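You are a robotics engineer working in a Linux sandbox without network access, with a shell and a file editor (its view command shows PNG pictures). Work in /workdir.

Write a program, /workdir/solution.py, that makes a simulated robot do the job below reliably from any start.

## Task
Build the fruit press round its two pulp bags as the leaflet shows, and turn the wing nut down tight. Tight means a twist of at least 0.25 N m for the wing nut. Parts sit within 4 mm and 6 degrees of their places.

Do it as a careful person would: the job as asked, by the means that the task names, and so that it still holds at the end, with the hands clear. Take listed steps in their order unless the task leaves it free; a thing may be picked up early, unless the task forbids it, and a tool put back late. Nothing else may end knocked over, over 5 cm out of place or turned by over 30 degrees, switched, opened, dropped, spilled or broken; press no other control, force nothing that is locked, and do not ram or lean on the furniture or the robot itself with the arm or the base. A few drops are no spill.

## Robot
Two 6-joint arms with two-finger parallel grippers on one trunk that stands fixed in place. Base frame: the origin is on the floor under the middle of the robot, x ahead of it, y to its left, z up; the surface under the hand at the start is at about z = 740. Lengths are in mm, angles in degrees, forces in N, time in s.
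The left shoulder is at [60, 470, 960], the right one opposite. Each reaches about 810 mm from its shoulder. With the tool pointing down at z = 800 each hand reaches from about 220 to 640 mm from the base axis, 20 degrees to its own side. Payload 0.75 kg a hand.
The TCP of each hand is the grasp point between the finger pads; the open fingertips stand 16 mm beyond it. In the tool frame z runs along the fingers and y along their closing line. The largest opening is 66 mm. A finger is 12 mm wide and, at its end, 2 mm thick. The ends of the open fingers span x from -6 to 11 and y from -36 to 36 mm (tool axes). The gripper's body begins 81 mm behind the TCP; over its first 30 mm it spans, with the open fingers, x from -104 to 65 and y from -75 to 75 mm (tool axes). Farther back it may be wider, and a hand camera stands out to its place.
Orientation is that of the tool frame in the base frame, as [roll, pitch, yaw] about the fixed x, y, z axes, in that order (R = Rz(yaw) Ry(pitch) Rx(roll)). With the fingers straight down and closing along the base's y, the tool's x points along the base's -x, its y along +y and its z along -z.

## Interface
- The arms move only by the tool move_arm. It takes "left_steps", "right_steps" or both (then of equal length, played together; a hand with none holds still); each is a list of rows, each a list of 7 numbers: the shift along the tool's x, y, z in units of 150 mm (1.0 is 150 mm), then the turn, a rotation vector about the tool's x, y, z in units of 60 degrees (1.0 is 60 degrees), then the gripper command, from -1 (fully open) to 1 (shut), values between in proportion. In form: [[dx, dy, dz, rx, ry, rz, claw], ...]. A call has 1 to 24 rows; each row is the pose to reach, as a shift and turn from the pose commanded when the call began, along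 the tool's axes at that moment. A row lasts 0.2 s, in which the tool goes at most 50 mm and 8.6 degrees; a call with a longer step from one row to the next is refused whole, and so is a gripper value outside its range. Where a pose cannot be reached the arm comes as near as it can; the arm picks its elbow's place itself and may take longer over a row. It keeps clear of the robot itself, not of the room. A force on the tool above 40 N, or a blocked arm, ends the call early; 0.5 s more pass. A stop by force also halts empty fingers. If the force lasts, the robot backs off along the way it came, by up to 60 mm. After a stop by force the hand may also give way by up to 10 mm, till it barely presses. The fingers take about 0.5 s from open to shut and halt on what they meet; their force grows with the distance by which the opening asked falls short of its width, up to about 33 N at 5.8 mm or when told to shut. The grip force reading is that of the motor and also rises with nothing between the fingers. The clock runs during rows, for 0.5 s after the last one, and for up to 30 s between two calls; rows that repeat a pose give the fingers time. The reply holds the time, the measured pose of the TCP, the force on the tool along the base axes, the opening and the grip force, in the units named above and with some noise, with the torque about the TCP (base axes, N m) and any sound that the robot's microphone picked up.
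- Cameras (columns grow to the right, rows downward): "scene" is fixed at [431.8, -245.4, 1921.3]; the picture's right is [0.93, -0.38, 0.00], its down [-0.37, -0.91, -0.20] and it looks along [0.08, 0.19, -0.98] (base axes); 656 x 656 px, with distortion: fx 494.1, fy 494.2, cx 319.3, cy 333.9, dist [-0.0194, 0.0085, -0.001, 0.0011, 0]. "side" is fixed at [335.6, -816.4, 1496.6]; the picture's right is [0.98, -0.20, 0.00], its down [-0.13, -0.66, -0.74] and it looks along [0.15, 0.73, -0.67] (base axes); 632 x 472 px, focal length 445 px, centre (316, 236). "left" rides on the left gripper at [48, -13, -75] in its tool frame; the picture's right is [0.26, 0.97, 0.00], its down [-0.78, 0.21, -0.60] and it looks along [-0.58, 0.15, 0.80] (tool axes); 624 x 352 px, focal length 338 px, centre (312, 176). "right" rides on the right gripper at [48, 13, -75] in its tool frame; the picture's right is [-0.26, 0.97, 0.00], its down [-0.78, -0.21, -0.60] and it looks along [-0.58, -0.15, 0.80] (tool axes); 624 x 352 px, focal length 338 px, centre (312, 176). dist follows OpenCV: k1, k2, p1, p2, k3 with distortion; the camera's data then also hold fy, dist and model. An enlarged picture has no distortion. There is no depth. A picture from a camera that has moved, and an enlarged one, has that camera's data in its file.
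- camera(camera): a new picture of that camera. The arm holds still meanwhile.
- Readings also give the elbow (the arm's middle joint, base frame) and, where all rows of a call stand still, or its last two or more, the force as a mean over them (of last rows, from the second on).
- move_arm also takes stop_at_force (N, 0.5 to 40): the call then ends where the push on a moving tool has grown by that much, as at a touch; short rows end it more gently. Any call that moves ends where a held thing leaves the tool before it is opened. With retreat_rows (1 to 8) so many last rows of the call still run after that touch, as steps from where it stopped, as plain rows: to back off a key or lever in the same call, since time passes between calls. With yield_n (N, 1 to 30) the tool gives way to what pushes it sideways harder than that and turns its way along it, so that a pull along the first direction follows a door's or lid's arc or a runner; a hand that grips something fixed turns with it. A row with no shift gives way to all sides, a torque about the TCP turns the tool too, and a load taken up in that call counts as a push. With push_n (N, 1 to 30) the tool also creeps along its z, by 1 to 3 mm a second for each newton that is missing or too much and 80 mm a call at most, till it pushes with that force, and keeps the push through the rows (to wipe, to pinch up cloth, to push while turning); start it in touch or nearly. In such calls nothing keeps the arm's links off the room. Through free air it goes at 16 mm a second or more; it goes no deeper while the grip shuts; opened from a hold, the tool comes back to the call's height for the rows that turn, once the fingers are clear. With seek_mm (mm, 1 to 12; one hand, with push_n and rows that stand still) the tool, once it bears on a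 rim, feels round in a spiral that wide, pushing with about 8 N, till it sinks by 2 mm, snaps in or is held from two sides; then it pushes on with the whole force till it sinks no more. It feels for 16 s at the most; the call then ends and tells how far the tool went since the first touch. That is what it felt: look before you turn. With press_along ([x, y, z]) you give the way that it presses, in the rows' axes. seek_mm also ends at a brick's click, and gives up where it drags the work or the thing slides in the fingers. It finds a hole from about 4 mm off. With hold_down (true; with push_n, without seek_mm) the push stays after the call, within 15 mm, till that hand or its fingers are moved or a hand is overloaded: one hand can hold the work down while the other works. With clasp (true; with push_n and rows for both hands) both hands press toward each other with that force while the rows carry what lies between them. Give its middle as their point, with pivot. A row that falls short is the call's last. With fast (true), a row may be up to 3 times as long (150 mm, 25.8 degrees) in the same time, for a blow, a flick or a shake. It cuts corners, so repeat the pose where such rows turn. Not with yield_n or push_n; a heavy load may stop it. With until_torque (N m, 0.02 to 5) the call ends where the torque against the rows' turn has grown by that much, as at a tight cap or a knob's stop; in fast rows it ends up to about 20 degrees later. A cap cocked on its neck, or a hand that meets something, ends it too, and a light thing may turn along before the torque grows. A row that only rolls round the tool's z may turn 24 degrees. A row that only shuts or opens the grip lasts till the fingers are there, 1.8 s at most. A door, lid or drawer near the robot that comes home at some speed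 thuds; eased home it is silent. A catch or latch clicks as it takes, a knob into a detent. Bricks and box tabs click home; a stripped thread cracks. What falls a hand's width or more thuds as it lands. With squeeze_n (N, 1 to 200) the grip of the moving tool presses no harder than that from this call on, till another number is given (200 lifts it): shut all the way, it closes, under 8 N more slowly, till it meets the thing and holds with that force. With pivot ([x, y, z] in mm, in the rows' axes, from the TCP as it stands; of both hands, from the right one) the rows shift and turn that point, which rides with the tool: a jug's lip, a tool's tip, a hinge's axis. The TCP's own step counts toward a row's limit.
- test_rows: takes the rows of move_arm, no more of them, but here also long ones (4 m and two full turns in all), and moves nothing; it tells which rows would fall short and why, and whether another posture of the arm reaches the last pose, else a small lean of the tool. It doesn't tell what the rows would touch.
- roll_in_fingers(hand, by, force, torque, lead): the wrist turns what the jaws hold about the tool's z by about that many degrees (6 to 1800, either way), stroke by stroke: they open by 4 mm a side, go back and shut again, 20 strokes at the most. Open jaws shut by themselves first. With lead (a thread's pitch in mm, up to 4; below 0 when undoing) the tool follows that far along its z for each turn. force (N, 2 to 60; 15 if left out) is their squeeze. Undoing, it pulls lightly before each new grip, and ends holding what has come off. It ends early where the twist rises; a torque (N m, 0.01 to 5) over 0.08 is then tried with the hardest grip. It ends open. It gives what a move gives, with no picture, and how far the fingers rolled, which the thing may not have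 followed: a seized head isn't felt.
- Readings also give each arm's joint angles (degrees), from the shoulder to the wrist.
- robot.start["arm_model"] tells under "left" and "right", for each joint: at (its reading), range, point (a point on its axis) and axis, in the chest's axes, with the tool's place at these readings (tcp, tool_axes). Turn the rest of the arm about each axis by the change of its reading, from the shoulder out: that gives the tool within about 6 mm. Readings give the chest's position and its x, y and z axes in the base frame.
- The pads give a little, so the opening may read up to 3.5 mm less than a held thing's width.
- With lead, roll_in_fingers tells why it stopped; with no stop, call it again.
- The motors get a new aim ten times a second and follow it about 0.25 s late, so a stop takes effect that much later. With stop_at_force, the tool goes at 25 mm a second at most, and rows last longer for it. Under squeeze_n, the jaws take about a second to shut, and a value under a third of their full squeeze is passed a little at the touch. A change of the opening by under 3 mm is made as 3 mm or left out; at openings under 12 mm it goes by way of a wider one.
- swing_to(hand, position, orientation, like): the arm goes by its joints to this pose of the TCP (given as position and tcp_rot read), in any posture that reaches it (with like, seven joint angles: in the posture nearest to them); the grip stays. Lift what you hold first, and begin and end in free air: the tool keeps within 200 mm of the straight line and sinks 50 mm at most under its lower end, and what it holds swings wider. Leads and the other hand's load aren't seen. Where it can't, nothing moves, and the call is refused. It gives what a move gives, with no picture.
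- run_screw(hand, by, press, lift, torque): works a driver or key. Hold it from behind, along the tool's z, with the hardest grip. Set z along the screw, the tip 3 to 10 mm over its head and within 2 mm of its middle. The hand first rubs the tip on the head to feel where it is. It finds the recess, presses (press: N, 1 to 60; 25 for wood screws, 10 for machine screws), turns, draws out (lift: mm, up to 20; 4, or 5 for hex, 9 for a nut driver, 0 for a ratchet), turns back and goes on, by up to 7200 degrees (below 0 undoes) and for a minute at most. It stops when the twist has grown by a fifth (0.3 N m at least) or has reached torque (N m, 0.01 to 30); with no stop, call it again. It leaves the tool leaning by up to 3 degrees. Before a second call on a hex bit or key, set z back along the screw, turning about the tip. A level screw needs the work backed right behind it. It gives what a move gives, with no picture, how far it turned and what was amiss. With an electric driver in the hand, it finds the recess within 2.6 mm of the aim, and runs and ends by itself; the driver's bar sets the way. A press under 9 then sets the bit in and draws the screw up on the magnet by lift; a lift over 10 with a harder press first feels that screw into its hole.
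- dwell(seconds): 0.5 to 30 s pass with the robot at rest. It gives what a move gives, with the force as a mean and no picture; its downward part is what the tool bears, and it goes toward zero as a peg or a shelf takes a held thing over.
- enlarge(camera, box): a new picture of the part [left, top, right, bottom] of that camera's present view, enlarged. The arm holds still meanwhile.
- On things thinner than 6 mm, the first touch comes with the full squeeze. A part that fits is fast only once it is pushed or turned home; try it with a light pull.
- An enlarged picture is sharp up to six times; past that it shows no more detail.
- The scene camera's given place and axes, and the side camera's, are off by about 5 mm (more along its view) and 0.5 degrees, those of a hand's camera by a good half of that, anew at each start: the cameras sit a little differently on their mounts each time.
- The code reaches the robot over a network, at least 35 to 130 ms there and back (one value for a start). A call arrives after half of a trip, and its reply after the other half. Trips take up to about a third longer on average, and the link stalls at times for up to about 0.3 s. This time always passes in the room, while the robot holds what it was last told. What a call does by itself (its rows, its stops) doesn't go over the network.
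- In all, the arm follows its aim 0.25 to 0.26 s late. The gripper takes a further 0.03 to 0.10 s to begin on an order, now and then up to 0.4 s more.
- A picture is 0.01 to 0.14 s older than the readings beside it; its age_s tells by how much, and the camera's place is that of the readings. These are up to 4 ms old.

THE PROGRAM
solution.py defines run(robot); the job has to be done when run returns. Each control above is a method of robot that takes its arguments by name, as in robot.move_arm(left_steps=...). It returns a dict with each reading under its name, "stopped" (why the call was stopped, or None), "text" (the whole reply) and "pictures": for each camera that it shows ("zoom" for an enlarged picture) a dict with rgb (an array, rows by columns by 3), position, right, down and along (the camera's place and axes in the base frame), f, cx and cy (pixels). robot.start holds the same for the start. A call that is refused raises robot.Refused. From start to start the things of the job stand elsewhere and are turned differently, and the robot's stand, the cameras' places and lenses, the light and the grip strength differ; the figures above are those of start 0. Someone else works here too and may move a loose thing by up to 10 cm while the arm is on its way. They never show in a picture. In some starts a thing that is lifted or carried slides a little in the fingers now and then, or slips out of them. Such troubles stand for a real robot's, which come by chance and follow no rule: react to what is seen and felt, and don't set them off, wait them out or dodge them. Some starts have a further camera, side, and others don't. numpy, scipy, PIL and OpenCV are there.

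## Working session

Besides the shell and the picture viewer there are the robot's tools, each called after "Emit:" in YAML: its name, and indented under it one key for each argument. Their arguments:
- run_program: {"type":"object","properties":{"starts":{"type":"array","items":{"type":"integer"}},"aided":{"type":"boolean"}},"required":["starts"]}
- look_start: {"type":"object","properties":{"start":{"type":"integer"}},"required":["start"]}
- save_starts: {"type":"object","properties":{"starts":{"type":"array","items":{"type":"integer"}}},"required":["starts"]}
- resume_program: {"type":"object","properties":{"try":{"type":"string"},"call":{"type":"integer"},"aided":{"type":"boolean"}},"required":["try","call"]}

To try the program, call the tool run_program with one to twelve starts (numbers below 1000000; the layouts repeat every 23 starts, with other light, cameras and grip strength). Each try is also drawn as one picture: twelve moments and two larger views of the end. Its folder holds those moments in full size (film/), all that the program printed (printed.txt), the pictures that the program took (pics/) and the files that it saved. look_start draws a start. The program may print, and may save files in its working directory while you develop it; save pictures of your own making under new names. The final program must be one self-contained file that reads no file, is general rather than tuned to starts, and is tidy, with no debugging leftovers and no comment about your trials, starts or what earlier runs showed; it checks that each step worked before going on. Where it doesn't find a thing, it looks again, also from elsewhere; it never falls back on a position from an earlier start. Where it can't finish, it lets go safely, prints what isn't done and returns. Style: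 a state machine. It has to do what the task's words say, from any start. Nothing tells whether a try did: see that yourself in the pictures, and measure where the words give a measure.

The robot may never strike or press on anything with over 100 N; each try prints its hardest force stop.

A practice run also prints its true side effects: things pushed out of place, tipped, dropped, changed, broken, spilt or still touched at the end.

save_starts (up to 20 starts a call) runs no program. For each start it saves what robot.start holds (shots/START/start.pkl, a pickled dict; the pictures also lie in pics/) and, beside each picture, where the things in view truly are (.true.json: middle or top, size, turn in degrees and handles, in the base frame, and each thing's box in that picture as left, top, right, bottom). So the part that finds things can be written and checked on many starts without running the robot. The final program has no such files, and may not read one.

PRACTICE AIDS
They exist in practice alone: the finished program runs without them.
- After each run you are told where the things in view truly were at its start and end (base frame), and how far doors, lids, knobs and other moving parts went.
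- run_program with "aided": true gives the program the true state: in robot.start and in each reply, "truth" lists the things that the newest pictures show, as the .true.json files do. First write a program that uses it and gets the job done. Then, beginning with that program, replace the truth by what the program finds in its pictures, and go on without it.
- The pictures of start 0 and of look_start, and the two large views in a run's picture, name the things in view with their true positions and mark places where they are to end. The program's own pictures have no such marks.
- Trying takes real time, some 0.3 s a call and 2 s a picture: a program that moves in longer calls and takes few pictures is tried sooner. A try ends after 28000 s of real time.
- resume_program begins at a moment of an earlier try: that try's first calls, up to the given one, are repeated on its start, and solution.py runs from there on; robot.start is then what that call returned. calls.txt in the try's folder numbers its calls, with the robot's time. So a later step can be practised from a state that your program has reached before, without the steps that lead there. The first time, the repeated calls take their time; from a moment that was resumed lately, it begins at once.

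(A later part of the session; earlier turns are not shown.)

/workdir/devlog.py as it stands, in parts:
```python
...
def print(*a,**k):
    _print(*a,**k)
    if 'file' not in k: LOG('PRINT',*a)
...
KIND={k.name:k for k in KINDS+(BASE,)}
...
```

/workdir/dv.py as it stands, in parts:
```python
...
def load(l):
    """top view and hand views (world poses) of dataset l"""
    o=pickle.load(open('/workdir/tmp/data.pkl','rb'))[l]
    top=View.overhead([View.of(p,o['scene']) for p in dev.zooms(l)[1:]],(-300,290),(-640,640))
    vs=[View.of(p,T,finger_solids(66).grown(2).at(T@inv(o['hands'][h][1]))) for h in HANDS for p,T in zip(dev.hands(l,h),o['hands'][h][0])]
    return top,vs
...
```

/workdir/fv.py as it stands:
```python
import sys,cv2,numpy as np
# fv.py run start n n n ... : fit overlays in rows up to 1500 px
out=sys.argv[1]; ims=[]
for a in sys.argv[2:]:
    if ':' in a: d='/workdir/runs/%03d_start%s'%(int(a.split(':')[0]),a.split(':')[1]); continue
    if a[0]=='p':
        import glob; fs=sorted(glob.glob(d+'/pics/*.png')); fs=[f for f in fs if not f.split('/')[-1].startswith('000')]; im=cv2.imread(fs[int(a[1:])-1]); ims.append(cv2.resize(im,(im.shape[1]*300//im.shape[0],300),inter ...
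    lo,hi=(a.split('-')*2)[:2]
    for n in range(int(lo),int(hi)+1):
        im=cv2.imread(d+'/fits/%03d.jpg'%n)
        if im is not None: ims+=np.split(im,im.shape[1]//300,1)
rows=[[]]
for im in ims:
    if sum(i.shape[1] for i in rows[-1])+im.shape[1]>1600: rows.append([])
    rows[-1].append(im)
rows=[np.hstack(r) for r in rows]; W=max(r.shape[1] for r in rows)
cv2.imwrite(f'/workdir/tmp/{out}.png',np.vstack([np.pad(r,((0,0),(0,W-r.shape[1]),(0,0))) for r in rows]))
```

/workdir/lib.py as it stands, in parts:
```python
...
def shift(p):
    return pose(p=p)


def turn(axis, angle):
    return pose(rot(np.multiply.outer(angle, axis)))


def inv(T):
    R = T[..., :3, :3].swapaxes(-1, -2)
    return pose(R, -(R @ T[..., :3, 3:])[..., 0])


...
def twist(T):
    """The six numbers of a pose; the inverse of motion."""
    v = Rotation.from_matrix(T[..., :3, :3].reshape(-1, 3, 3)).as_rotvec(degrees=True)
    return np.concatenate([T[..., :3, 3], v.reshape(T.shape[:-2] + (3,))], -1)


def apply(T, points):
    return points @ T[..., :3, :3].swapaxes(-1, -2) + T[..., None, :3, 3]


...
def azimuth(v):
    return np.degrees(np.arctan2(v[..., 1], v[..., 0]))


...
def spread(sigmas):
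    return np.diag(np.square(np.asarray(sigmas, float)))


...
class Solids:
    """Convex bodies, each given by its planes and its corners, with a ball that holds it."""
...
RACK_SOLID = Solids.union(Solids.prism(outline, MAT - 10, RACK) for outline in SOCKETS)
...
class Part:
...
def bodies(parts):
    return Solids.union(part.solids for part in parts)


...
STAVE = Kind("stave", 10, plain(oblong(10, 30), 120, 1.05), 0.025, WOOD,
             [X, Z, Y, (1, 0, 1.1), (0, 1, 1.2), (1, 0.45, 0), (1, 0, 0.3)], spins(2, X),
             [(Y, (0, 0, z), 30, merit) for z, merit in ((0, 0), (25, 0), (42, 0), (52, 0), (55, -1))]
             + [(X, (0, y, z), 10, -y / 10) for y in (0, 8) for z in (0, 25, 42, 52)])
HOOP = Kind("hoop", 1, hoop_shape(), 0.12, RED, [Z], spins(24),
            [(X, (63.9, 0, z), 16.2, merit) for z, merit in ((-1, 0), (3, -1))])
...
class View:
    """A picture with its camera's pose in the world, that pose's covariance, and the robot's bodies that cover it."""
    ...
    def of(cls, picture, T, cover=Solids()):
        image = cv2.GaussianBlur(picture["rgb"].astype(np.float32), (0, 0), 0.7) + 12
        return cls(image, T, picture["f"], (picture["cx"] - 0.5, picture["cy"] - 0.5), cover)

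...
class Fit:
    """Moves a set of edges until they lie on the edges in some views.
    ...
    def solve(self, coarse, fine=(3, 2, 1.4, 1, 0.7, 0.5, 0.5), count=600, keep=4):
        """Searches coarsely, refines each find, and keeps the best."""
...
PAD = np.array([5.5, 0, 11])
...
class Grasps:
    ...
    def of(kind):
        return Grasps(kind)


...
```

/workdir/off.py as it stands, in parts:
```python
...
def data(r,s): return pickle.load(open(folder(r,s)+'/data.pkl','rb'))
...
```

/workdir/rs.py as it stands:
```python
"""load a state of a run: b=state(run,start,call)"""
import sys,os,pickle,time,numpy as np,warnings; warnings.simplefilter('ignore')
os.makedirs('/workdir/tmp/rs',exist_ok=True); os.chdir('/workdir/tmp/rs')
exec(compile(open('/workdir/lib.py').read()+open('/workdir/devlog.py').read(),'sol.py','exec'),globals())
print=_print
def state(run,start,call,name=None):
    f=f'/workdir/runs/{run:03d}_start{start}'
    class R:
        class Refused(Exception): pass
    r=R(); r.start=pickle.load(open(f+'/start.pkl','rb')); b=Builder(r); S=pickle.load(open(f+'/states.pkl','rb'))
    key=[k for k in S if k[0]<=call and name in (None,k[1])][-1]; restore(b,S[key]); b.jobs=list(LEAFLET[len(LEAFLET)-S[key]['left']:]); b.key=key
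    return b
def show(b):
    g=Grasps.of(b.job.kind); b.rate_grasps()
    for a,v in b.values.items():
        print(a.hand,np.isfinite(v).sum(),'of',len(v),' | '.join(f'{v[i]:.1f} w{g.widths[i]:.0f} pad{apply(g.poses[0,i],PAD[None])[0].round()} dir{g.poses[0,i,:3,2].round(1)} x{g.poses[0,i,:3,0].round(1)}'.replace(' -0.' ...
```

```bash
cd /workdir && python - <<'E'
import cv2,glob,numpy as np
d='runs/019_start37/pics/'
fs=[f for f in sorted(glob.glob(d+'*.png')) if not f.split('/')[-1].startswith('000')]
ims=[cv2.imread(fs[i-1]) for i in (286,277,283)]
print([i.shape for i in ims])
a=cv2.resize(ims[0],None,fx=2,fy=2,interpolation=cv2.INTER_CUBIC); b=cv2.resize(ims[1],(704,704))
cv2.imwrite('tmp/a.png',np.hstack([a[:,200:1100],b]))
E
```

```text
[(656, 656, 3), (352, 624, 3), (656, 656, 3)]Traceback (most recent call last):
  File "<stdin>", line 7, in <module>
    return _nx.concatenate(arrs, 1, dtype=dtype, casting=casting)
           ~~~~~~~~~~~~~~~^^^^^^^^^^^^^^^^^^^^^^^^^^^^^^^^^^^^^^^
ValueError: all the input array dimensions except for the concatenation axis must match exactly, but along dimension 0, the array at index 0 has size 1312 and the array at index 1 has size 704
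```

View /workdir/tmp/a.png

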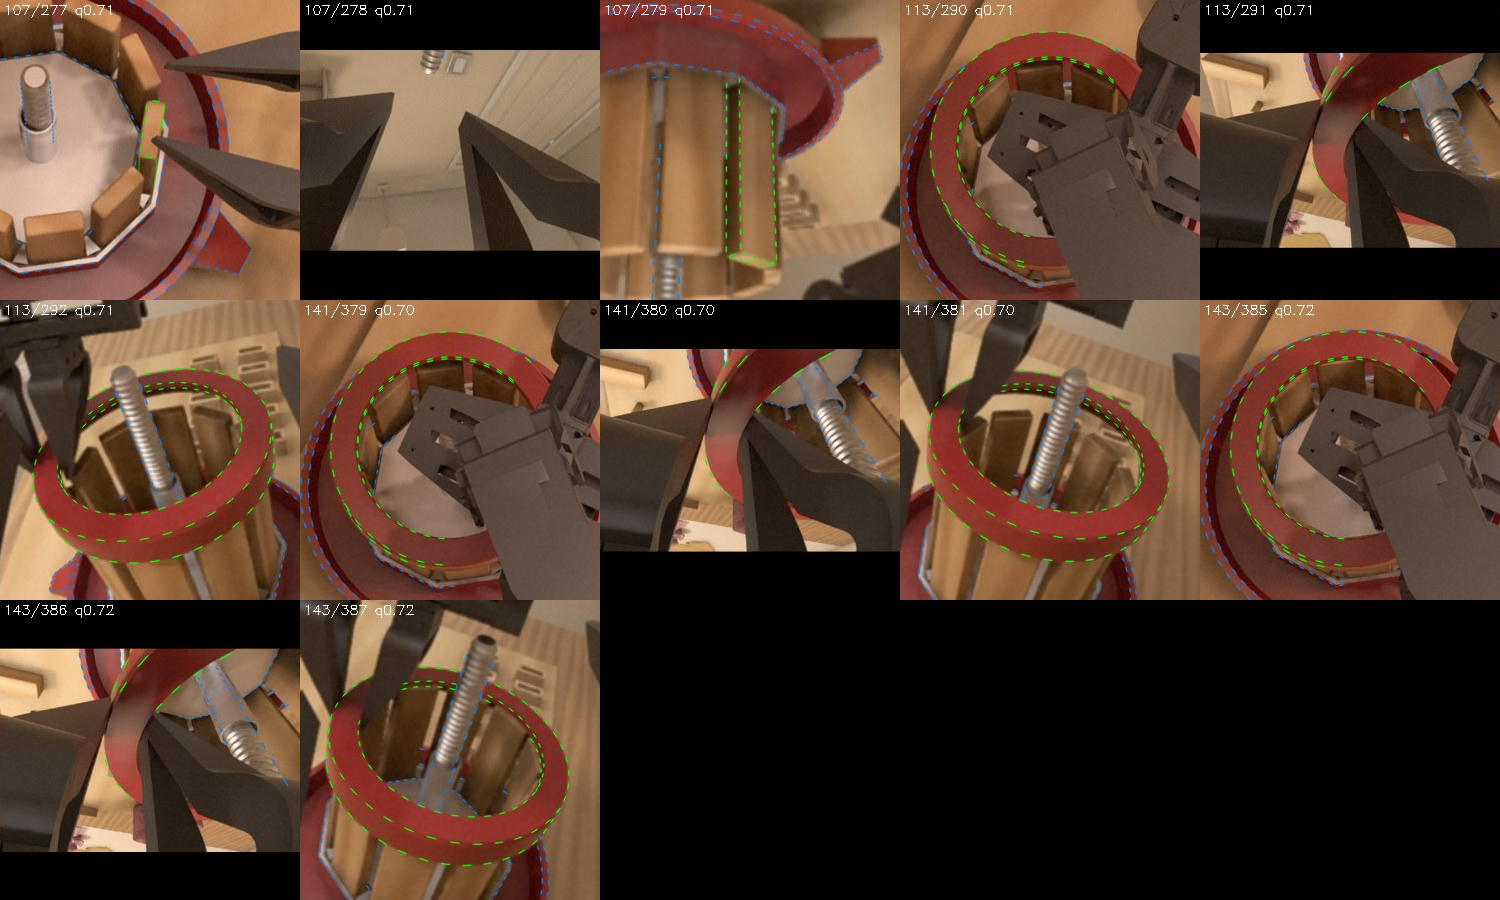

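```bash
cd /workdir && ls runs/019_start37/pics | head -12; ls runs/019_start37/pics | wc -l; ls runs/019_start37; sed -n 1,140p src/30_vision.py | sed -n 22,100p; sed -n 201,343p src/30_vision.py
```

```text
000_left.json
000_left.png
000_right.json
000_right.png
000_scene.json
000_scene.png
000_side.json
000_side.png
004_zoom.json
004_zoom.png
005_zoom.json
005_zoom.png
928
calls.txt
data.pkl
film
film.png
fits
log.txt
pics
printed.txt
solution.py
start.pkl
states.pkl
survey142.jpg
survey142.pkl
survey24.jpg
survey24.pkl
survey249.jpg
survey249.pkl
survey263.jpg
survey263.pkl
survey365.jpg
survey365.pkl
class View:
    """A picture with its camera's pose in the world, that pose's covariance, and the robot's bodies that cover it."""
    BINS = 8

    def __init__(self, image, T, focal, centre, cover=Solids()):
        self.image, self.T, self.focal, self.cover = image, T, focal, cover
        self.doubt = np.zeros((6, 6))
        self.centre = np.asarray(centre, float)
        self.size = np.array(image.shape[1::-1])
        self.maps = {}

    @classmethod
    def of(cls, picture, T, cover=Solids()):
        image = cv2.GaussianBlur(picture["rgb"].astype(np.float32), (0, 0), 0.7) + 12
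        return cls(image, T, picture["f"], (picture["cx"] - 0.5, picture["cy"] - 0.5), cover)

    @classmethod
    def overhead(cls, views, xs, ys, scale=1.3):
        """Pictures taken from one spot, joined into one that looks straight down on a part of the bench."""
        T = pose(np.diag([1, -1, -1]), views[0].eye)
        size = (int((xs[1] - xs[0]) * scale), int((ys[1] - ys[0]) * scale))
        focal = scale * (T[2, 3] - MAT)
        centre = (scale * (T[0, 3] - xs[0]), scale * (ys[1] - T[1, 3]))
        joined = cls(np.zeros((size[1], size[0], 3), np.float32), T, focal, centre, views[0].cover)
        filled = np.zeros(size[::-1], bool)
        for view in views:
            H = joined.lens @ T[:3, :3].T @ view.T[:3, :3] @ np.linalg.inv(view.lens)
            image = cv2.warpPerspective(view.image, H, size, borderMode=cv2.BORDER_REPLICATE)
            inside = np.pad(np.ones(view.size[::-1] - 6, np.uint8), 3)
            inside = cv2.warpPerspective(inside, H, size, flags=cv2.INTER_NEAREST) > 0
            shared = inside & filled
            if shared.sum() > 500:
                image *= np.median((joined.image[shared] / image[shared])[::7], axis=0)
            joined.image[inside & ~filled] = image[inside & ~filled]
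            filled |= inside
        joined.image[~filled] = joined.image[filled][::50].mean(0)
        return joined

    @property
    def eye(self):
        return self.T[:3, 3]

    @property
    def lens(self):
        return np.array([[self.focal, 0, self.centre[0]], [0, self.focal, self.centre[1]], [0, 0, 1]])

    def project(self, points):
        local = (points - self.eye) @ self.T[:3, :3]
        return self.focal * local[..., :2] / np.maximum(local[..., 2:], 1e-3) + self.centre

    def on_level(self, pixels, height):
        """The points at a height that the pixels show."""
        rays = np.concatenate([(pixels - self.centre) / self.focal, np.ones(pixels.shape[:-1] + (1,))], -1)
        rays = rays @ self.T[:3, :3].T
        return self.eye + rays * ((height - self.eye[2]) / rays[..., 2])[..., None]

    def inside(self, pixels, border=3):
        return ((pixels > border) & (pixels < self.size - 1 - border)).all(-1)

    def sees(self, point, cover=Solids()):
        return self.inside(self.project(point)) and not (self.cover + cover).hide(point[None], self.eye)[0]

    def wood(self):
        """The redness and yellowness of the bench's wood in this picture."""
        tints = shades(self.image[::8, ::8]).reshape(-1, 3)[:, 1:]
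        return np.median(tints[tints[:, 1] > np.percentile(tints[:, 1], 60)], axis=0)

    def shown(self, edges, cover=Solids()):
        """Which of the edges (world frame) are in the picture and not hidden."""
        good = edges.facing(self.eye) & self.inside(self.project(edges.points))
        good[good] = ~(self.cover + cover).hide(edges.points[good], self.eye)
        return good

    def colours(self, points):
        pixels = np.clip(self.project(points).round().astype(int), 0, self.size - 1)
        return shades(self.image[pixels[..., 1], pixels[..., 0]])

    def edge_map(self, level):
class Fit:
    """Moves a set of edges until they lie on the edges in some views.

    The pose is frame @ motion(d) @ inv(frame) @ start, where d has the given covariance beforehand.
    """

    def __init__(self, edges, start, views, frame, covariance, cover=Solids(), body=Solids()):
        self.edges, self.views, self.frame, self.covariance = edges, views, frame, covariance
        self.cover, self.body = cover, body
        self.local = inv(frame) @ start
        self.prior = np.linalg.inv(covariance)
        self.d, self.information = np.zeros(6), np.zeros((6, 6))
        self.support = self.count = 0.0

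    @property
    def pose(self):
        return self.frame @ motion(self.d) @ self.local

    @property
    def quality(self):
        return self.support / (self.count + 2)

    @property
    def merit(self):
        return self.support - 0.25 * self.count - 0.3 * self.d @ self.prior @ self.d

    @property
    def doubt(self):
        """The covariance of d that is left after the fit."""
        return np.linalg.inv(self.information + self.prior)

    def seen(self, least=3):
        T = self.pose
        placed, cover = self.edges.at(T), self.cover + self.body.at(T)
        pairs = [(view, self.edges[view.shown(placed, cover)]) for view in self.views]
        return [(view, edges) for view, edges in pairs if len(edges) >= least]

    def search(self, slacks, count=600, keep=4):
        """Random trials that close in on the best poses; gives a few distinct values of d."""
        random = np.random.default_rng(0)
        root = np.linalg.cholesky(self.covariance)
        seen = [(view, edges[::1 + len(edges) // 160]) for view, edges in self.seen()]
        total = sum(len(edges) for _, edges in seen) + 1
        trials = np.vstack([np.linalg.solve(root, self.d), random.normal(size=(3 * count, 6))])
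        for slack, scatter in zip(slacks, (0.4, 0.25, 0.15, 0.08, 0.05)):
            poses = self.frame @ motion(trials @ root.T) @ self.local
            score = sum((view.rate(edges, poses, slack)[0] / total for view, edges in seen),
                        -0.003 * (trials ** 2).sum(1))
            elite = trials[np.argsort(-score)[:24]]
            trials = np.vstack([elite, np.repeat(elite, count // 24, 0)])
            trials[24:] += scatter * random.normal(size=trials[24:].shape) * (random.random(trials[24:].shape) < 0.6)
        places = apply(self.frame @ motion(elite @ root.T) @ self.local, self.edges.points[::7])
        chosen = []
        for i, place in enumerate(places):
            if all(np.abs(place - places[j]).max() > 2 * slacks[-1] for j in chosen):
                chosen.append(i)
        return elite[chosen[:keep]] @ root.T

    def linearise(self, view, edges, d, slack):
        """The normal equations for one view, with its summed edge strength."""
        F = self.frame @ motion(d)
        placed = edges.at(F @ self.local)
        normal, offset, weight = view.probe(placed, slack)
        ray = (placed.points - view.eye) @ view.T[:3, :3]
        scale = view.focal / ray[:, 2]
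        push = np.c_[normal, -(normal * ray[:, :2]).sum(1) / ray[:, 2]] @ view.T[:3, :3].T * scale[:, None]
        push, lever = push @ self.frame[:3, :3], (placed.points - F[:3, 3]) @ self.frame[:3, :3]
        J = np.hstack([push, np.radians(np.cross(lever, push))])
        weighted = J.T * (weight / (0.5 ** 2 + (0.25 * scale) ** 2) / 4)
        return weighted @ J, weighted @ offset, weight.sum()

    def refine(self, slacks):
        """Gauss-Newton steps on the offsets to the nearest edges, with a search width for each step.
        Each view may stray from the others as far as its camera's pose is in doubt."""
        strays = {view: np.zeros(6) for view in self.views}
        doubts = {view: carried(view.doubt, inv(self.frame) @ view.T) for view in self.views}
        for step, slack in enumerate(slacks):
            if step % 3 == 0:
                seen = self.seen()
            terms, self.support, self.count = {}, 0.0, sum(len(edges) for _, edges in seen)
            for view, edges in seen:
                H, g, support = self.linearise(view, edges, self.d + strays[view], slack)
                K = np.linalg.inv(np.eye(6) + H @ doubts[view])
                terms[view] = K @ H, K @ (g + H @ strays[view])
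                self.support += support
            self.information = sum((H for H, _ in terms.values()), np.zeros((6, 6)))
            change = np.linalg.solve(self.information + self.prior, sum(g for _, g in terms.values()) - self.prior @ self.d)
            self.d = self.d + change
            strays.update({view: doubts[view] @ (g - H @ change) for view, (H, g) in terms.items()})
        return self

    def solve(self, coarse, fine=(3, 2, 1.4, 1, 0.7, 0.5, 0.5), count=600, keep=4):
        """Searches coarsely, refines each find, and keeps the best."""
        results = []
        for self.d in [self.d, *self.search(coarse, count, keep)]:
            self.refine(fine)
            results.append((self.merit, self.d, self.information, self.support, self.count))
        _, self.d, self.information, self.support, self.count = max(results, key=lambda r: r[0])
        return self

    def shake(self, rounds=4):
        """Tries poses that the edges hardly tell from this one, and keeps the best."""
        values, vectors = np.linalg.eigh(self.doubt)
        best = (self.merit, self.d, self.information, self.support, self.count)
        for i, step in itertools.islice(itertools.product((5, 4, 3), (-12, 12)), rounds):
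            self.d = best[1] + step * np.sqrt(values[i]) * vectors[:, i]
            self.refine((2.5, 2, 1.4, 1, 0.7, 0.5))
            if self.merit > best[0]:
                best = (self.merit, self.d, self.information, self.support, self.count)
        _, self.d, self.information, self.support, self.count = best
        return self


def locate_camera(view, built, cover=Solids()):
    """Corrects a view's pose by the bench and the base, the first of the built parts; gives the fit,
    or None if it is not clear."""
    doubt, view.doubt = view.doubt, np.zeros((6, 6))
    covariance = 2 * doubt + spread([0.7] * 3 + [0.2] * 3)
    reach = np.linalg.norm(view.eye - MAT * Z)
    blur = np.sqrt(np.trace(covariance[:3, :3]) + np.trace(covariance[3:, 3:]) * (np.radians(reach) / 2) ** 2)
    fit = Fit(BENCH_EDGES + built[0].edges, np.eye(4), [view], view.T, covariance, cover + bodies(built[1:]),
              BENCH.grown(-0.8) + built[0].core)
    if blur > 8:
        fit.solve([s for s in (12, 8, 5, 3, 2) if s < blur], (4, 3, 2, 2, 1.4, 1, 1, 0.7, 0.5), 1200, 8).shake()
    else:
        fit.solve((3, 2), count=240, keep=2)
    if fit.quality < 0.6 or fit.count < 25:
        view.doubt = doubt
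        return None
    view.T, view.doubt = inv(fit.pose) @ view.T, fit.doubt
    return fit


def find_kit(picture):
    """The base frame's pose in the world, from a picture of the scene camera."""
    view = View.overhead([View.of(picture, camera_pose(picture))], (150, 1000), (-800, 800), 0.7)
    rim = Edges.union(Edges.wall(circle(radius, 40), 0, 0, "top", 20) for radius in (104, 69))
    centres = view.scan(rim, shift([812 * Z]), 5, level=0, tile=200)[:, :3, 3] * [1, 1, 0]
    poses = (shift(centres)[:, None] @ turn(Z, np.arange(0, 360, 1.0))).reshape(-1, 4, 4)
    if not len(poses):
        raise Trouble("the press is not in view")
    marks = BENCH_EDGES + BASE.edges
    return inv(poses[view.rate(marks[marks.first[:, 2] > 0.9][::3], poses, 4)[0].argmax()])
```

```bash
cd /workdir && sed -i "s/fs=sorted(glob.glob(d+'\/pics\/\*.png'));/fs=sorted(glob.glob(d+'\/pics\/*.png'),key=lambda f:int(f.split('\/')[-1].split('_')[0]));/" fv.py && cat >> rs.py <<'E'
import glob,json
def picture(run,start,index):
    fs=[f for f in sorted(glob.glob(f'/workdir/runs/{run:03d}_start{start}/pics/*.png'),key=lambda f:int(f.split('/')[-1].split('_')[0])) if not f.split('/')[-1].startswith('000')]
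    p=json.load(open(fs[index-1][:-4]+'.json')); p['rgb']=cv2.imread(fs[index-1])[...,::-1]; p['index']=index; return p
def fit_of(run,start,n):
    f=[f for f in pickle.load(open(f'/workdir/runs/{run:03d}_start{start}/data.pkl','rb'))['fits'] if f['n']==n][0]; views=[]
    for v in f['views']:
        w=View.of(picture(run,start,v['index']),v['T'],Solids(*[a.astype(float) for a in v['cover']])); w.doubt=v['doubt']; views.append(w)
    return f,views,[Part(KIND[k],T) for k,T in f['built']]
E
cat > tmp/h1.py <<'E'
from rs import *
for run,start,ns in ((19,37,(111,119,138)),(19,35,None),(19,34,None),(19,50,None)):
    fits=pickle.load(open(f'/workdir/runs/{run:03d}_start{start}/data.pkl','rb'))['fits']
    ns=ns or [[f['n'] for f in fits if f['kind']=='hoop' and f['who']=='measure_load'][0]]
    for n in ns:
        f,views,built=fit_of(run,start,n); hoop=Part(HOOP,f['pose']); out=[]
        for p in built[2:12]:
            cover=RACK_SOLID+bodies([b for b in built if b is not p])+hoop.solids
            fit=Fit(STAVE.edges,p.pose,views,shift(p.middle),spread([1.5,1.5,.5,1.5,1.5,2]),cover,STAVE.core).solve((4,3,2),count=240)
            c=apply(inv(built[0].pose)@fit.pose,STAVE.corners); top=c[c[:,2]>880]; c0=apply(inv(built[0].pose)@p.pose,STAVE.corners); t0=c0[c0[:,2]>880]
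            out.append(f'{azimuth(p.middle):.0f}:{np.hypot(*top[:,:2].T).max():.1f}({np.hypot(*t0[:,:2].T).max():.1f})q{fit.quality:.2f}')
        print(start,n,' '.join(out))
ims=[picture(19,37,i)['rgb'][...,::-1] for i in (286,277)]
cv2.imwrite('/workdir/tmp/a.png',np.hstack([cv2.resize(ims[0],None,fx=2,fy=2,interpolation=cv2.INTER_CUBIC)[:,200:1100],cv2.resize(ims[1],(704,704))]))
E
./py tmp/h1.py
```

```text
37 111 16:64.9(65.2)q0.83 -18:65.1(65.3)q0.77 54:68.6(64.9)q0.71 -53:65.8(65.0)q0.80 90:64.7(64.5)q0.68 -90:65.0(65.0)q0.86 126:65.7(64.7)q0.73 -126:65.1(65.2)q0.82 161:64.7(65.4)q0.88 -161:64.9(65.6)q0.81
37 119 16:64.9(65.2)q0.81 -18:65.1(65.3)q0.71 54:68.5(64.9)q0.82 -53:65.4(65.0)q0.83 90:63.6(64.5)q0.72 -90:65.1(65.0)q0.85 126:65.3(64.7)q0.63 -126:65.1(65.2)q0.81 161:65.3(65.4)q0.89 -161:64.9(65.6)q0.73
37 138 16:64.9(65.2)q0.81 -18:65.6(65.3)q0.73 54:68.4(64.9)q0.82 -53:65.6(65.0)q0.78 90:64.4(64.5)q0.72 -90:65.5(65.0)q0.76 126:65.4(64.7)q0.80 -126:65.5(65.2)q0.90 161:65.6(65.4)q0.80 -161:65.7(65.6)q0.74
35 108 18:65.2(65.3)q0.63 -18:65.3(65.3)q0.75 54:65.1(64.9)q0.70 -54:65.4(66.0)q0.80 90:64.5(64.8)q0.73 -90:65.6(64.8)q0.60 125:64.9(64.8)q0.61 -126:65.4(65.1)q0.70 162:65.8(65.3)q0.79 -161:67.1(65.3)q0.60
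34 97 18:64.7(64.5)q0.85 -18:65.3(65.4)q0.60 55:65.6(65.2)q0.72 -54:65.1(65.0)q0.80 89:64.8(64.7)q0.70 -91:65.0(64.9)q0.68 126:64.5(64.7)q0.72 -126:65.4(64.5)q0.81 162:66.3(65.0)q0.76 -162:65.0(65.2)q0.71
50 102 18:65.0(65.2)q0.66 -18:65.3(65.1)q0.79 54:65.2(65.3)q0.73 -54:65.2(65.1)q0.64 90:64.8(64.5)q0.77 -90:64.5(64.8)q0.72 126:65.8(64.6)q0.69 -126:64.7(64.7)q0.84 162:64.9(64.8)q0.77 -163:64.9(65.2)q0.71
```

View /workdir/tmp/a.png

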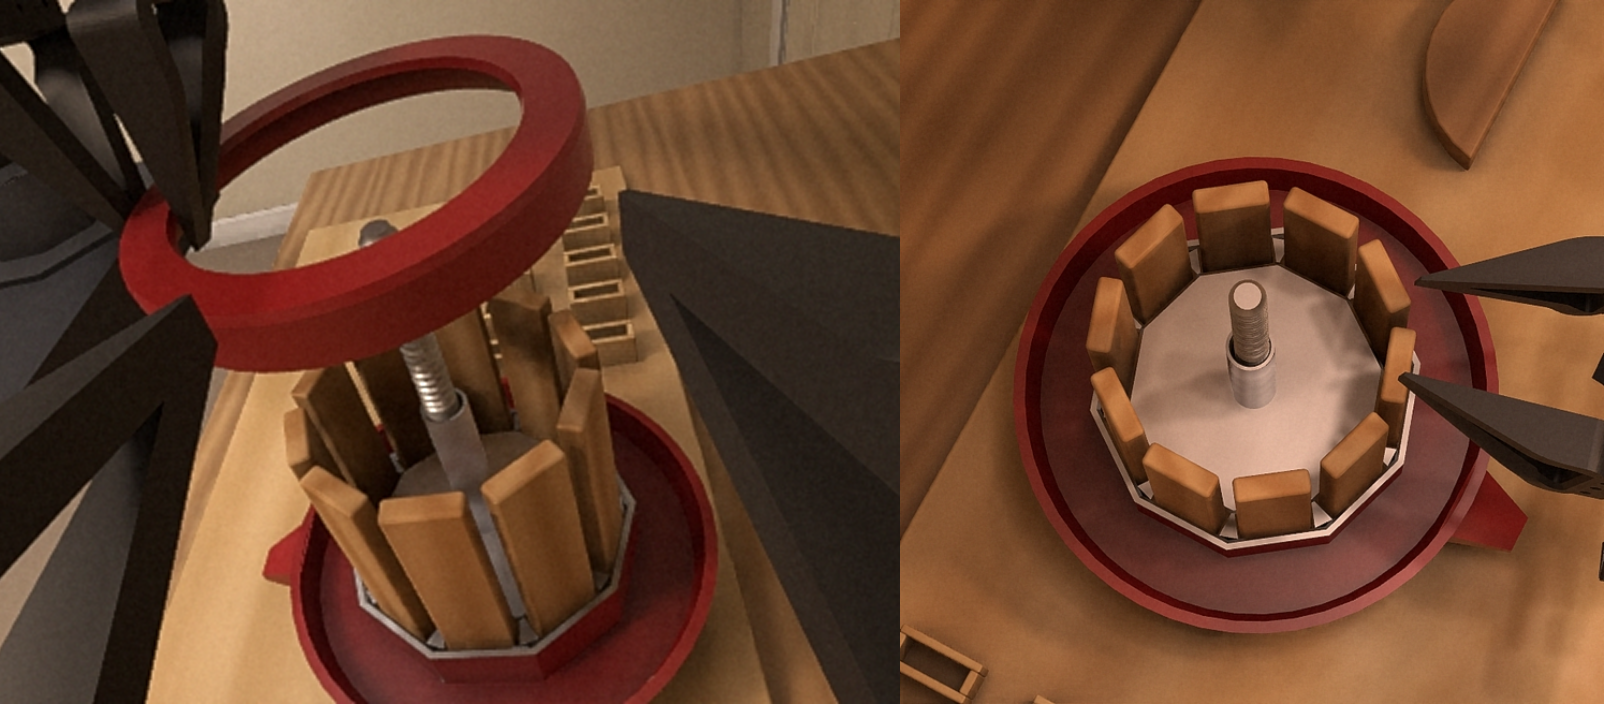

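```bash
cd /workdir && W=120 ./st 19 35 | sed -n '/hoop\|907/,$p' | tail -42; for s in 29 30 34 35 37 39 50; do echo == $s; ./lg 19 $s | grep -E "inspect bag" | cut -c1-130; done;  for s in 6 10 11 16 20; do echo == $s; ./lg 18 $s | grep -E "inspect bag" | cut -c1-130; done
```

```text
849s c675 PICK hoop[-171 321 761] left w16 pad[17 -62 -1] dir[0.49,0.12,-0.87] q[50 24 126 121 -30 -60] way[0 
868s c689 PUT [0 0 907] drop 0 q[40 47 45 32 74 -70] in[[-13.0,9.0,47.0],[-29.0,21.0,109.0]] back[8 34 61] scor
876s c691 REFUSED swing_to it found no way there; nothing moved
940s c759 PICK bag[-110 -288 795] right w38 pad[-0 -17 33] dir[-0.77,-0.05,-0.64] q[19 53 62 11 112 -167] way[1
964s c772 PUT [31 0 861] drop 36 q[29 45 46 47 66 -74] in[[10.0,-32.0,10.0],[21.0,-64.0,20.0]] back[0 -66 22] sc
1024s c812 PRINT CHECK: the bag does not sit right
1024s c812 PICK bag[85 -331 796] right w39 pad[0 -0 0] dir[0.86,0.11,-0.49] q[15 37 114 12 -33 -9] 
1053s c826 HAND_OVER bag[-187 94 920] left w37 pad[-1 -19 -31] dir[-0.48,-0.88,-0.01] q[24 44 100 91 91 34
1077s c843 PUT [31 0 861] drop 36 q[28 48 49 72 60 -86] in[[10.0,32.0,10.0],[21.0,64.0,20.0]] back[1 65 27] scor
1154s c908 PRINT PUT: the bag does not go into its place
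1158s c912 PUT [31 0 861] drop 48 q[27 48 61 100 60 -110] in[[20.0,27.0,10.0],[39.0,54.0,20.0]] back[-2 70 6] sc
1239s c983 PRINT PUT: the bag does not go into its place
1242s c987 HAND_OVER bag[-139 23 920] right w37 pad[-1 19 -31] dir[0.25,0.94,-0.25] q[45 20 117 -50 -42 32
1269s c1007 PUT [31 0 861] drop 36 q[26 42 61 -108 -62 86] in[[10.0,-32.0,10.0],[21.0,-64.0,20.0]] back[-1 -65 2
1337s c1069 PRINT PUT: the bag does not go into its place
1341s c1073 LAY_DOWN bag 
1352s c1078 SURVEY bag 
1387s c1105 PICK bag[56 -329 796] right w37 pad[-1 19 -31] dir[0.94,0.01,-0.34] q[22 32 127 25 -53 -12] way[-66
1411s c1119 PUT [31 0 861] drop 36 q[26 42 63 75 58 -98] in[[10.0,-32.0,10.0],[21.0,-64.0,20.0]] back[-2 -66 23]
1480s c1184 PRINT PUT: the bag does not go into its place
1483s c1188 PUT [31 0 861] drop 48 q[25 45 68 96 63 -116] in[[10.0,-32.0,10.0],[21.0,-64.0,20.0]] back[-1 -70 4]
== 29
163s c118 fit11 inspect bag q0.74 views [44,45,46] d [1.3 -2.9 0.9 0.9 -0.1 2.1] at [32.5 -2.9 861.9]
234s c177 fit22 inspect bag q0.76 views [66,67,68] d [0.3 -0.6 1.4 -0.5 0 -1.2] at [-30.9 -0.6 862.4]
== 30
128s c95 fit7 inspect bag q0.69 views [38,39,40] d [-0.2 -0.7 0.9 0.9 0.2 -0.6] at [31 -0.7 861.9]
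== 34
817s c677 fit111 inspect bag q0.81 views [258,259,260] d [-2 0 1.9 -0.3 -0.6 -0 ] at [29.2 0 862.9]
871s c718 fit118 inspect bag q0.83 views [274,275,276] d [0.1 2.8 1.1 0.6 1.4 -0.1] at [-31.1 2.8 862.1]
== 35
1000s c800 fit123 inspect bag q0.80 views [297,298,299] d [-2.2 -3.2 1.2 2 0.2 -2.1] at [29 -3.2 862.2]
1008s c805 fit124 inspect bag q0.70 views [300,301] d [-1.5 -4.3 1.5 -1.4 -1.9 0.3] at [29.7 -4.3 862.5]
1024s c812 fit125 inspect bag q0.68 views [302,303] d [-2 -4.7 0.8 -0.8 -0 -2 ] at [29.2 -4.7 861.8]
== 37
1343s c1073 fit155 inspect bag q0.77 views [410,411,412] d [-1.1 -3.4 1.5 1.4 -0.1 0 ] at [30.1 -3.4 862.5]
1412s c1130 fit166 inspect bag q0.83 views [432,433,434] d [-1.7 -2.6 1.6 -1.5 2 -1.5] at [-32.9 -2.6 862.6]
== 39
132s c97 fit7 inspect bag q0.68 views [38,39,40] d [0.4 1.5 0.5 -0.4 0.3 2.4] at [31.6 1.5 861.5]
== 50
923s c726 fit113 inspect bag q0.44 views [273,274,275] d [1.4 3.4 0.4 -1.3 -0.5 -4.2] at [32.6 3.4 861.4]
937s c733 fit114 inspect bag q0.41 views [276,277] d [15.3 9.2 10.8 7.4 -15.9 3.9] at [46.5 9.2 871.8]
954s c741 fit115 inspect bag q0.40 views [278,279] d [14.9 9.3 13.2 6 -16.4 4.6] at [46.1 9.3 874.2]
1208s c927 fit128 inspect bag q0.79 views [347,348,349] d [-1.8 4.4 1.6 0.9 0 1 ] at [29.4 4.4 862.6]
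1217s c932 fit129 inspect bag q0.76 views [350,351] d [-2 4 1.6 -0.1 -0 1 ] at [29.2 4 862.6]
1236s c941 fit130 inspect bag q0.71 views [352,353] d [-1.7 4.6 0.9 0.7 -0.2 1.1] at [29.5 4.6 861.9]
== 6
123s c99 fit8 inspect bag q0.72 views [37,38,39] d [1.1 -0.7 2 0.5 -0.3 0.9] at [32.3 -0.7 863 ]
169s c137 fit16 inspect bag q0.76 views [52,53,54] d [0.1 -0.6 0.6 0.4 -0.2 0.4] at [-31.1 -0.6 861.6]
== 10
495s c359 fit16 inspect bag q0.66 views [136,137,138] d [-0.5 -3.6 0.7 0.5 -0.3 1.2] at [30.7 -3.6 861.7]
== 11
161s c114 fit12 inspect bag q0.62 views [40,41,42] d [1.5 -3 1 0.5 0.2 -1.2] at [32.7 -3 862 ]
213s c155 fit20 inspect bag q0.63 views [55,56,57] d [-2 2.1 1 -0.7 -0.3 -1.6] at [-33.2 2.1 862 ]
== 16
126s c97 fit8 inspect bag q0.70 views [37,38,39] d [-0.6 0.4 -0.1 0.1 -0.3 0.8] at [30.6 0.4 860.9]
== 20
302s c202 fit18 inspect bag q0.70 views [68,69,70] d [0.2 -0.9 0.1 -0.2 -0.4 0.8] at [31.4 -0.9 861.1]
```

```bash
cd /workdir && cat > tmp/b1.py <<'E'
from rs import *
for run,start in [(19,s) for s in (29,30,34,35,37,39,50)]+[(18,s) for s in (6,10,11,16,20)]:
    F=pickle.load(open(f'/workdir/runs/{run:03d}_start{start}/data.pkl','rb'))['fits']
    for a,b in zip(F,F[1:]):
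        if a['kind']=='bag' and a['who']=='measure_load' and b['who']=='inspect':
            P=inv(a['built'][0][1]); s=np.sign((P@a['pose'])[0,3]); N=turn(Z,0 if s>0 else 180)@P
            def e(T):
                T=N@T
                if T[2,2]<0: T=T@turn(X,180)
                return twist(T)-[31.2,0,861,0,0,0]
            q,op,tool=min(a['arms'],key=lambda r:np.linalg.norm(r[2][:3,3]-a['pose'][:3,3]))
            pad=apply(N@tool,PAD[None])[0]-(N@a['pose'])[:3,3]
            print(start,'held',e(a['pose']),'-> ',e(b['pose']),'pad',pad.round(),'dir',(N@tool)[:3,2].round(1),'open',op)
E
./py tmp/b1.py | sed -E 's/ +/ /g'
```

```text
29 held [ 0.7 -0.7 25.8 -0.5 -0.9 0.2] -> [ 1.3 -2.9 0.9 0.9 -0.1 2.1] pad [-1. 21. 19.] dir [ 0. -0.9 -0.5] open 37.0
29 held [-1.3 0.7 29.2 0. -0.2 0. ] -> [-0.3 0.6 1.4 0.5 -0. -1.2] pad [ -2. -17. 19.] dir [ 0. 0.7 -0.8] open 38.2
30 held [-0.6 -0.6 28.1 0.6 -0.2 -1.2] -> [-0.2 -0.7 0.9 0.9 0.2 -0.6] pad [ -2. -20. 28.] dir [ 0. 0.9 -0.4] open 37.4
34 held [ 0.1 -1.4 37.1 0. 0.6 -0.8] -> [-2. 0. 1.9 -0.3 -0.6 -0. ] pad [-0. 17. 33.] dir [ 0. -0.9 -0.4] open 37.5
34 held [-0.5 -0.7 35.6 -0.1 0. -0.4] -> [-0.1 -2.8 1.1 -0.6 -1.4 -0.1] pad [-2. 14. 32.] dir [ 0. -0.5 -0.8] open 38.0
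35 held [-2.2 -1.9 37.1 -0.5 0.1 0.5] -> [-2.2 -3.2 1.2 2. 0.2 -2.1] pad [ -2. -23. 32.] dir [ 0. 0.8 -0.6] open 37.0
37 held [-0.5 -0.5 34.8 -0.4 -0. -0.4] -> [-1.1 -3.4 1.5 1.4 -0.1 0. ] pad [-2. 20. 32.] dir [ 0. -0.8 -0.6] open 37.6
37 held [-0.2 -0.6 35.1 -1.1 1.4 0.3] -> [ 1.7 2.6 1.6 1.5 -2. -1.5] pad [ -0. -15. 33.] dir [ 0.1 0.9 -0.4] open 38.0
39 held [ 1. 2. 23.3 0.3 0.3 2.5] -> [ 0.4 1.5 0.5 -0.4 0.3 2.4] pad [ -2. -18. 22.] dir [ 0. 0.9 -0.5] open 36.7
50 held [-0.8 1. 33.7 0.1 0.3 0.3] -> [-1.8 4.4 1.6 0.9 0. 1. ] pad [ -1. -17. 30.] dir [ 0. 0.9 -0.4] open 37.3
6 held [ 0.9 0.6 30.5 -0.3 -0.8 0.2] -> [ 1.1 -0.7 2. 0.5 -0.3 0.9] pad [ -3. -16. 26.] dir [-0. 0.8 -0.6] open 38.2
6 held [ 0.6 0.4 30.2 0.5 -0.1 0.1] -> [-0.1 0.6 0.6 -0.4 0.2 0.4] pad [-0. 19. 19.] dir [ 0. -0.7 -0.7] open 37.4
10 held [ 0.3 -1.1 30.4 -1. -0.9 0.6] -> [-0.5 -3.6 0.7 0.5 -0.3 1.2] pad [-1. 16. 33.] dir [ 0. -0.9 -0.4] open 37.8
11 held [ 1.3 0.1 26.7 0.8 -0.4 0.1] -> [ 1.5 -3. 1. 0.5 0.2 -1.2] pad [ 2. 5. 34.] dir [-0. -1. -0.2] open 38.9
11 held [ 1.4 -0.7 25.9 -0.7 -0.8 0.4] -> [ 2. -2.1 1. 0.7 0.3 -1.6] pad [-2. 18. 14.] dir [-0. -0.5 -0.9] open 38.5
16 held [ 1.2 0.1 28.2 -0. -0. -0.5] -> [-0.6 0.4 -0.1 0.1 -0.3 0.8] pad [ -1. -17. 30.] dir [ 0. 0.9 -0.3] open 37.8
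20 held [-0.1 0.6 28.5 -0.4 -0.9 -0. ] -> [ 0.2 -0.9 0.1 -0.2 -0.4 0.8] pad [-2. 24. 32.] dir [ 0. -0.9 -0.4] open 35.8
```

```bash
cd /workdir && for s in 30 39; do echo == $s; ./lg 19 $s 95 400 | grep -v -E "^\S+ \S+ +(cam|pan|cal|swing) " | cut -c1-200 | head -42; done
```

```text
== 30
128s c95 fit7 inspect bag q0.69 views [38,39,40] d [-0.2 -0.7 0.9 0.9 0.2 -0.6] at [31 -0.7 861.9]
128s c95 CHOOSE bag 
128s c95 NUDGE bag nudge bag[173 -351 762] right tip[126 -371 768] dir[0.49,0.56,-0.67] bearing[7 2 0] stroke[30 -2 -0] to[200 -347 762] score -9.8
136s c96 jaws r 0 -> 0.0 force 18.4
139s c98 glide r 3mm miss [1.5 0 -0.8] F [8 -2 -5] open 0.0
139s c99 fit8 close_in bag q0.72 views [41] d [4.2 3.6 0.6 1.6 -1.8 -2.2] at [177.2 -347 762.3]
141s c100 glide r 42mm miss [1.4 0.2 -1 ] F [-7 -0 4] open 0.0
141s c101 fit9 close_in bag q0.62 views [41,42] d [3.2 1.8 0 1.5 -0.3 -1.6] at [176.2 -348.9 761.7]
142s c102 glide r 32mm miss [-0.6 0.2 -0.9] F [-8 0 4] open 0.0
144s c103 glide r* 36mm miss [-1.5 -1.6 -0.9] F [-11 -0 2] open 0.0
145s c104 glide r* 9mm miss [-1.5 -0.7 0.7] F [11 -1 -6] open 0.0
147s c105 glide r 71mm miss [-0 -0.5 1 ] F [9 -1 -6] open 0.0
147s c105 SURVEY bag 
162s c118 glide l 5mm miss [-0.1 0.7 0.8] F [-6 4 0] open 65.9
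170s c122 glide r 4mm miss [0 -4.3 -0.3] F [9 4 0] open 0.0
173s c125 glide r 3mm miss [-0.2 0.5 1.1] F [11 3 1] open 0.0
176s c128 glide r 6mm miss [-0.8 1.5 -0.4] F [16 -0 -1] open 0.0
180s c130 survey sta[-31,130,757]q83 sta[78,137,757]q83 blo[-208,-52,765]q82 sta[-61,418,757]q79 sta[-165,84,757]q78 boa[-23,-210,764]q75 blo[-90,-195,765]q77 sta[-131,133,757]q76 hoo[-127,278,762]q75
180s c130 CHOOSE bag 
180s c130 PICK bag take bag[203 -345 762] right w47 pad[5 -0 30] dir[0.63,0.43,-0.64] q[-2 54 76 82 28 2] way[-53 -8 45] then right score -5.6 skew 0
186s c131 jaws r 53 -> 53.3 force 0.1
192s c133 glide r 2mm miss [1.3 0.4 0.2] F [10 0 -6] open 53.3
192s c134 fit10 close_in bag q0.59 views [56] d [5.1 0.6 -2.4 0.5 -0.5 3.6] at [207.9 -344.7 759.3]
194s c135 glide r 42mm miss [-0.5 1.1 -1.9] F [-9 1 5] open 53.3
194s c136 fit11 close_in bag q0.66 views [56,57] d [5.5 0.3 -2.7 0.8 -0.5 3.6] at [208.3 -344.9 759 ]
195s c137 glide r 34mm miss [2.7 -0 6.2] F [-9 0 8] open 52.7
196s c138 glide r 1mm miss [2 0.9 5.5] F [-6 -1 12] open 51.7
197s c139 glide r 0mm miss [2 0.9 5.4] F [-3 0 12] open 51.7
199s c140 jaws r 0 -> 46.8 force 22.8
201s c141 STOPPED move_arm stopped in row 5 (right hand): the held thing left the tool; the commanded pose is now the measured one [([-0.02,-0.04,-0.05],[1.2,-0.9,0.9]),([0.13,0.06,0.16],[1.9,-0.6,-0.
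201s c141 PRINT PICK: the right arm stopped: stopped in row 5 (right hand): the held thing left the tool; the commanded pose is now the measured one
201s c141 RECOVER bag 
202s c142 SURVEY bag 
213s c154 glide r 8mm miss [0 1.6 3.1] F [-0 -1 1] open 0.0
217s c157 glide r 9mm miss [0.5 -1.7 -1 ] F [-1 -1 2] open 0.0
220s c160 glide r 5mm miss [-0.7 1 0.3] F [1 0 4] open 0.0
223s c163 glide r 11mm miss [0.9 0.8 3.6] F [2 0 4] open 0.0
227s c165 survey sta[-31,130,757]q83 sta[78,137,757]q83 blo[-208,-52,765]q82 sta[-61,418,757]q79 sta[-165,84,757]q78 blo[-90,-195,765]q77 sta[-131,133,757]q76 hoo[-127,278,762]q75 boa[-23,-210,764]q75
227s c165 CHOOSE bag 
227s c165 PICK bag take bag[218 -339 762] right w47 pad[5 10 30] dir[0.64,0.39,-0.66] q[1 54 74 -104 -21 1] way[-30 -45 44] then right score -6.3 skew 0
236s c166 jaws r 53 -> 52.5 force 0.0
240s c167 swing_to [-4 36 0 87 -94 -14 -4] [-3.7,36.4,0.0,87.5,-95.9,-13.4,-2.6]
== 39
132s c97 fit7 inspect bag q0.68 views [38,39,40] d [0.4 1.5 0.5 -0.4 0.3 2.4] at [31.6 1.5 861.5]
132s c97 CHOOSE bag 
132s c97 NUDGE bag nudge bag[166 -272 759] right tip[144 -320 762] dir[0.48,0.34,-0.81] bearing[5 5 0] stroke[12 27 0] to[178 -244 759] score -11.2
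140s c98 jaws r 0 -> 0.0 force 25.7
144s c99 swing_to [7 36 0 86 18 14 6] [6.7,37.9,0.0,85.3,17.9,14.3,6.0]
149s c102 glide r 2mm miss [-0.4 -1.4 -1.8] F [5 -1 -4] open 0.0
149s c103 fit8 close_in bag q0.71 views [41] d [1.6 -0.4 0.1 1.2 1.5 2.2] at [167.5 -272 759.5]
151s c104 glide r 39mm miss [-4.1 -0.5 -5.8] F [-9 -0 2] open 0.0
151s c105 fit9 close_in bag q0.74 views [41,42] d [2.1 -0.5 0.2 2 1.8 2.5] at [168 -272.1 759.5]
152s c106 glide r 36mm miss [-1.6 -0.5 -3.3] F [-10 -0 2] open 0.0
154s c107 glide r* 35mm miss [0.5 -3.7 -1.6] F [-13 -2 4] open 0.0
155s c108 glide r* 6mm miss [1.2 0 -1 ] F [13 1 -6] open 0.0
157s c109 glide r 69mm miss [1 -1 -0.4] F [12 0 -4] open 0.0
157s c109 SURVEY bag 
172s c122 glide r 3mm miss [2.1 2 1.9] F [5 3 -1] open 0.0
175s c125 glide r 6mm miss [-0.2 2.2 -1.2] F [-4 -2 0] open 0.0
179s c128 glide r 9mm miss [-0.9 -1.8 -2.5] F [-5 -2 0] open 0.0
183s c131 glide r 7mm miss [0.3 0.2 -1.9] F [1 -0 1] open 0.0
186s c133 survey sta[-191,44,758]q84 sta[-158,8,758]q82 sta[184,249,745]q82 sta[185,200,745]q80 sle[-165,-155,793]q78 nut[-208,-355,765]q77 hoo[-164,229,762]q77 sta[-87,349,757]q76 sta[-149,91,758]q75
186s c133 CHOOSE bag 
186s c133 NUDGE bag nudge bag[180 -245 760] right tip[165 -299 764] dir[0.69,0.53,-0.5] bearing[5 5 0] stroke[20 23 0] to[192 -221 760] score -14.2
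186s c133 jaws r 0 -> 0.0 force 26.1
200s c136 glide r 2mm miss [-1.7 0.8 -1.3] F [-8 0 3] open 0.0
200s c137 fit10 close_in bag q0.86 views [56] d [-0.5 0.6 -0.2 -2.7 -0.5 4.1] at [179.3 -243.9 759.3]
202s c138 glide r 30mm miss [-1.5 1 0.9] F [-9 -0 3] open 0.0
202s c139 fit11 close_in bag q0.65 views [56,57] d [-1.3 2.2 0.1 -4.3 -0.9 1.2] at [178.5 -242.4 759.7]
204s c140 glide r 33mm miss [0.3 -0.3 -0.1] F [2 -1 2] open 0.0
205s c141 glide r* 36mm miss [2.7 -4.9 0.4] F [-9 -3 4] open 0.0
206s c142 glide r* 9mm miss [-0.1 0 1.1] F [9 1 -6] open 0.0
208s c143 glide r 71mm miss [1 -0.6 1.4] F [7 1 -5] open 0.0
208s c143 SURVEY bag 
222s c156 glide l 7mm miss [1 1.8 1.1] F [-4 4 -0] open 66.0
233s c161 glide r 5mm miss [0.2 -1.3 -1.2] F [-9 -4 -2] open 0.0
237s c164 glide r 6mm miss [-0.1 1 1.9] F [12 4 -1] open 0.0
241s c167 glide r 4mm miss [-0.8 -0.9 -1.7] F [12 2 3] open 0.0
245s c169 survey sta[-191,44,758]q84 sta[209,370,745]q82 sta[-158,8,758]q82 sta[184,249,745]q82 sta[185,200,745]q80 sle[-165,-155,793]q78 nut[-208,-355,765]q77 hoo[-164,229,762]q77 sta[-87,349,757]q76
245s c169 CHOOSE bag 
245s c169 PICK bag take bag[191 -219 760] right w45 pad[-6 20 -30] dir[0.44,0.58,-0.68] q[9 58 66 -115 -33 -3] way[-10 -52 46] then right score -6.7 skew 0
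249s c170 jaws r 51 -> 51.2 force 0.0
253s c171 swing_to [3 31 0 80 -98 -14 -4] [2.8,31.6,0.0,81.1,-97.0,-13.7,-5.2]
257s c174 glide r 1mm miss [0.2 -1.2 -0.1] F [8 -0 -3] open 51.2
257s c175 fit12 close_in bag q0.70 views [71] d [2.6 -3.2 -1.7 0.9 -2.3 11.9] at [193.2 -222.3 758 ]
```

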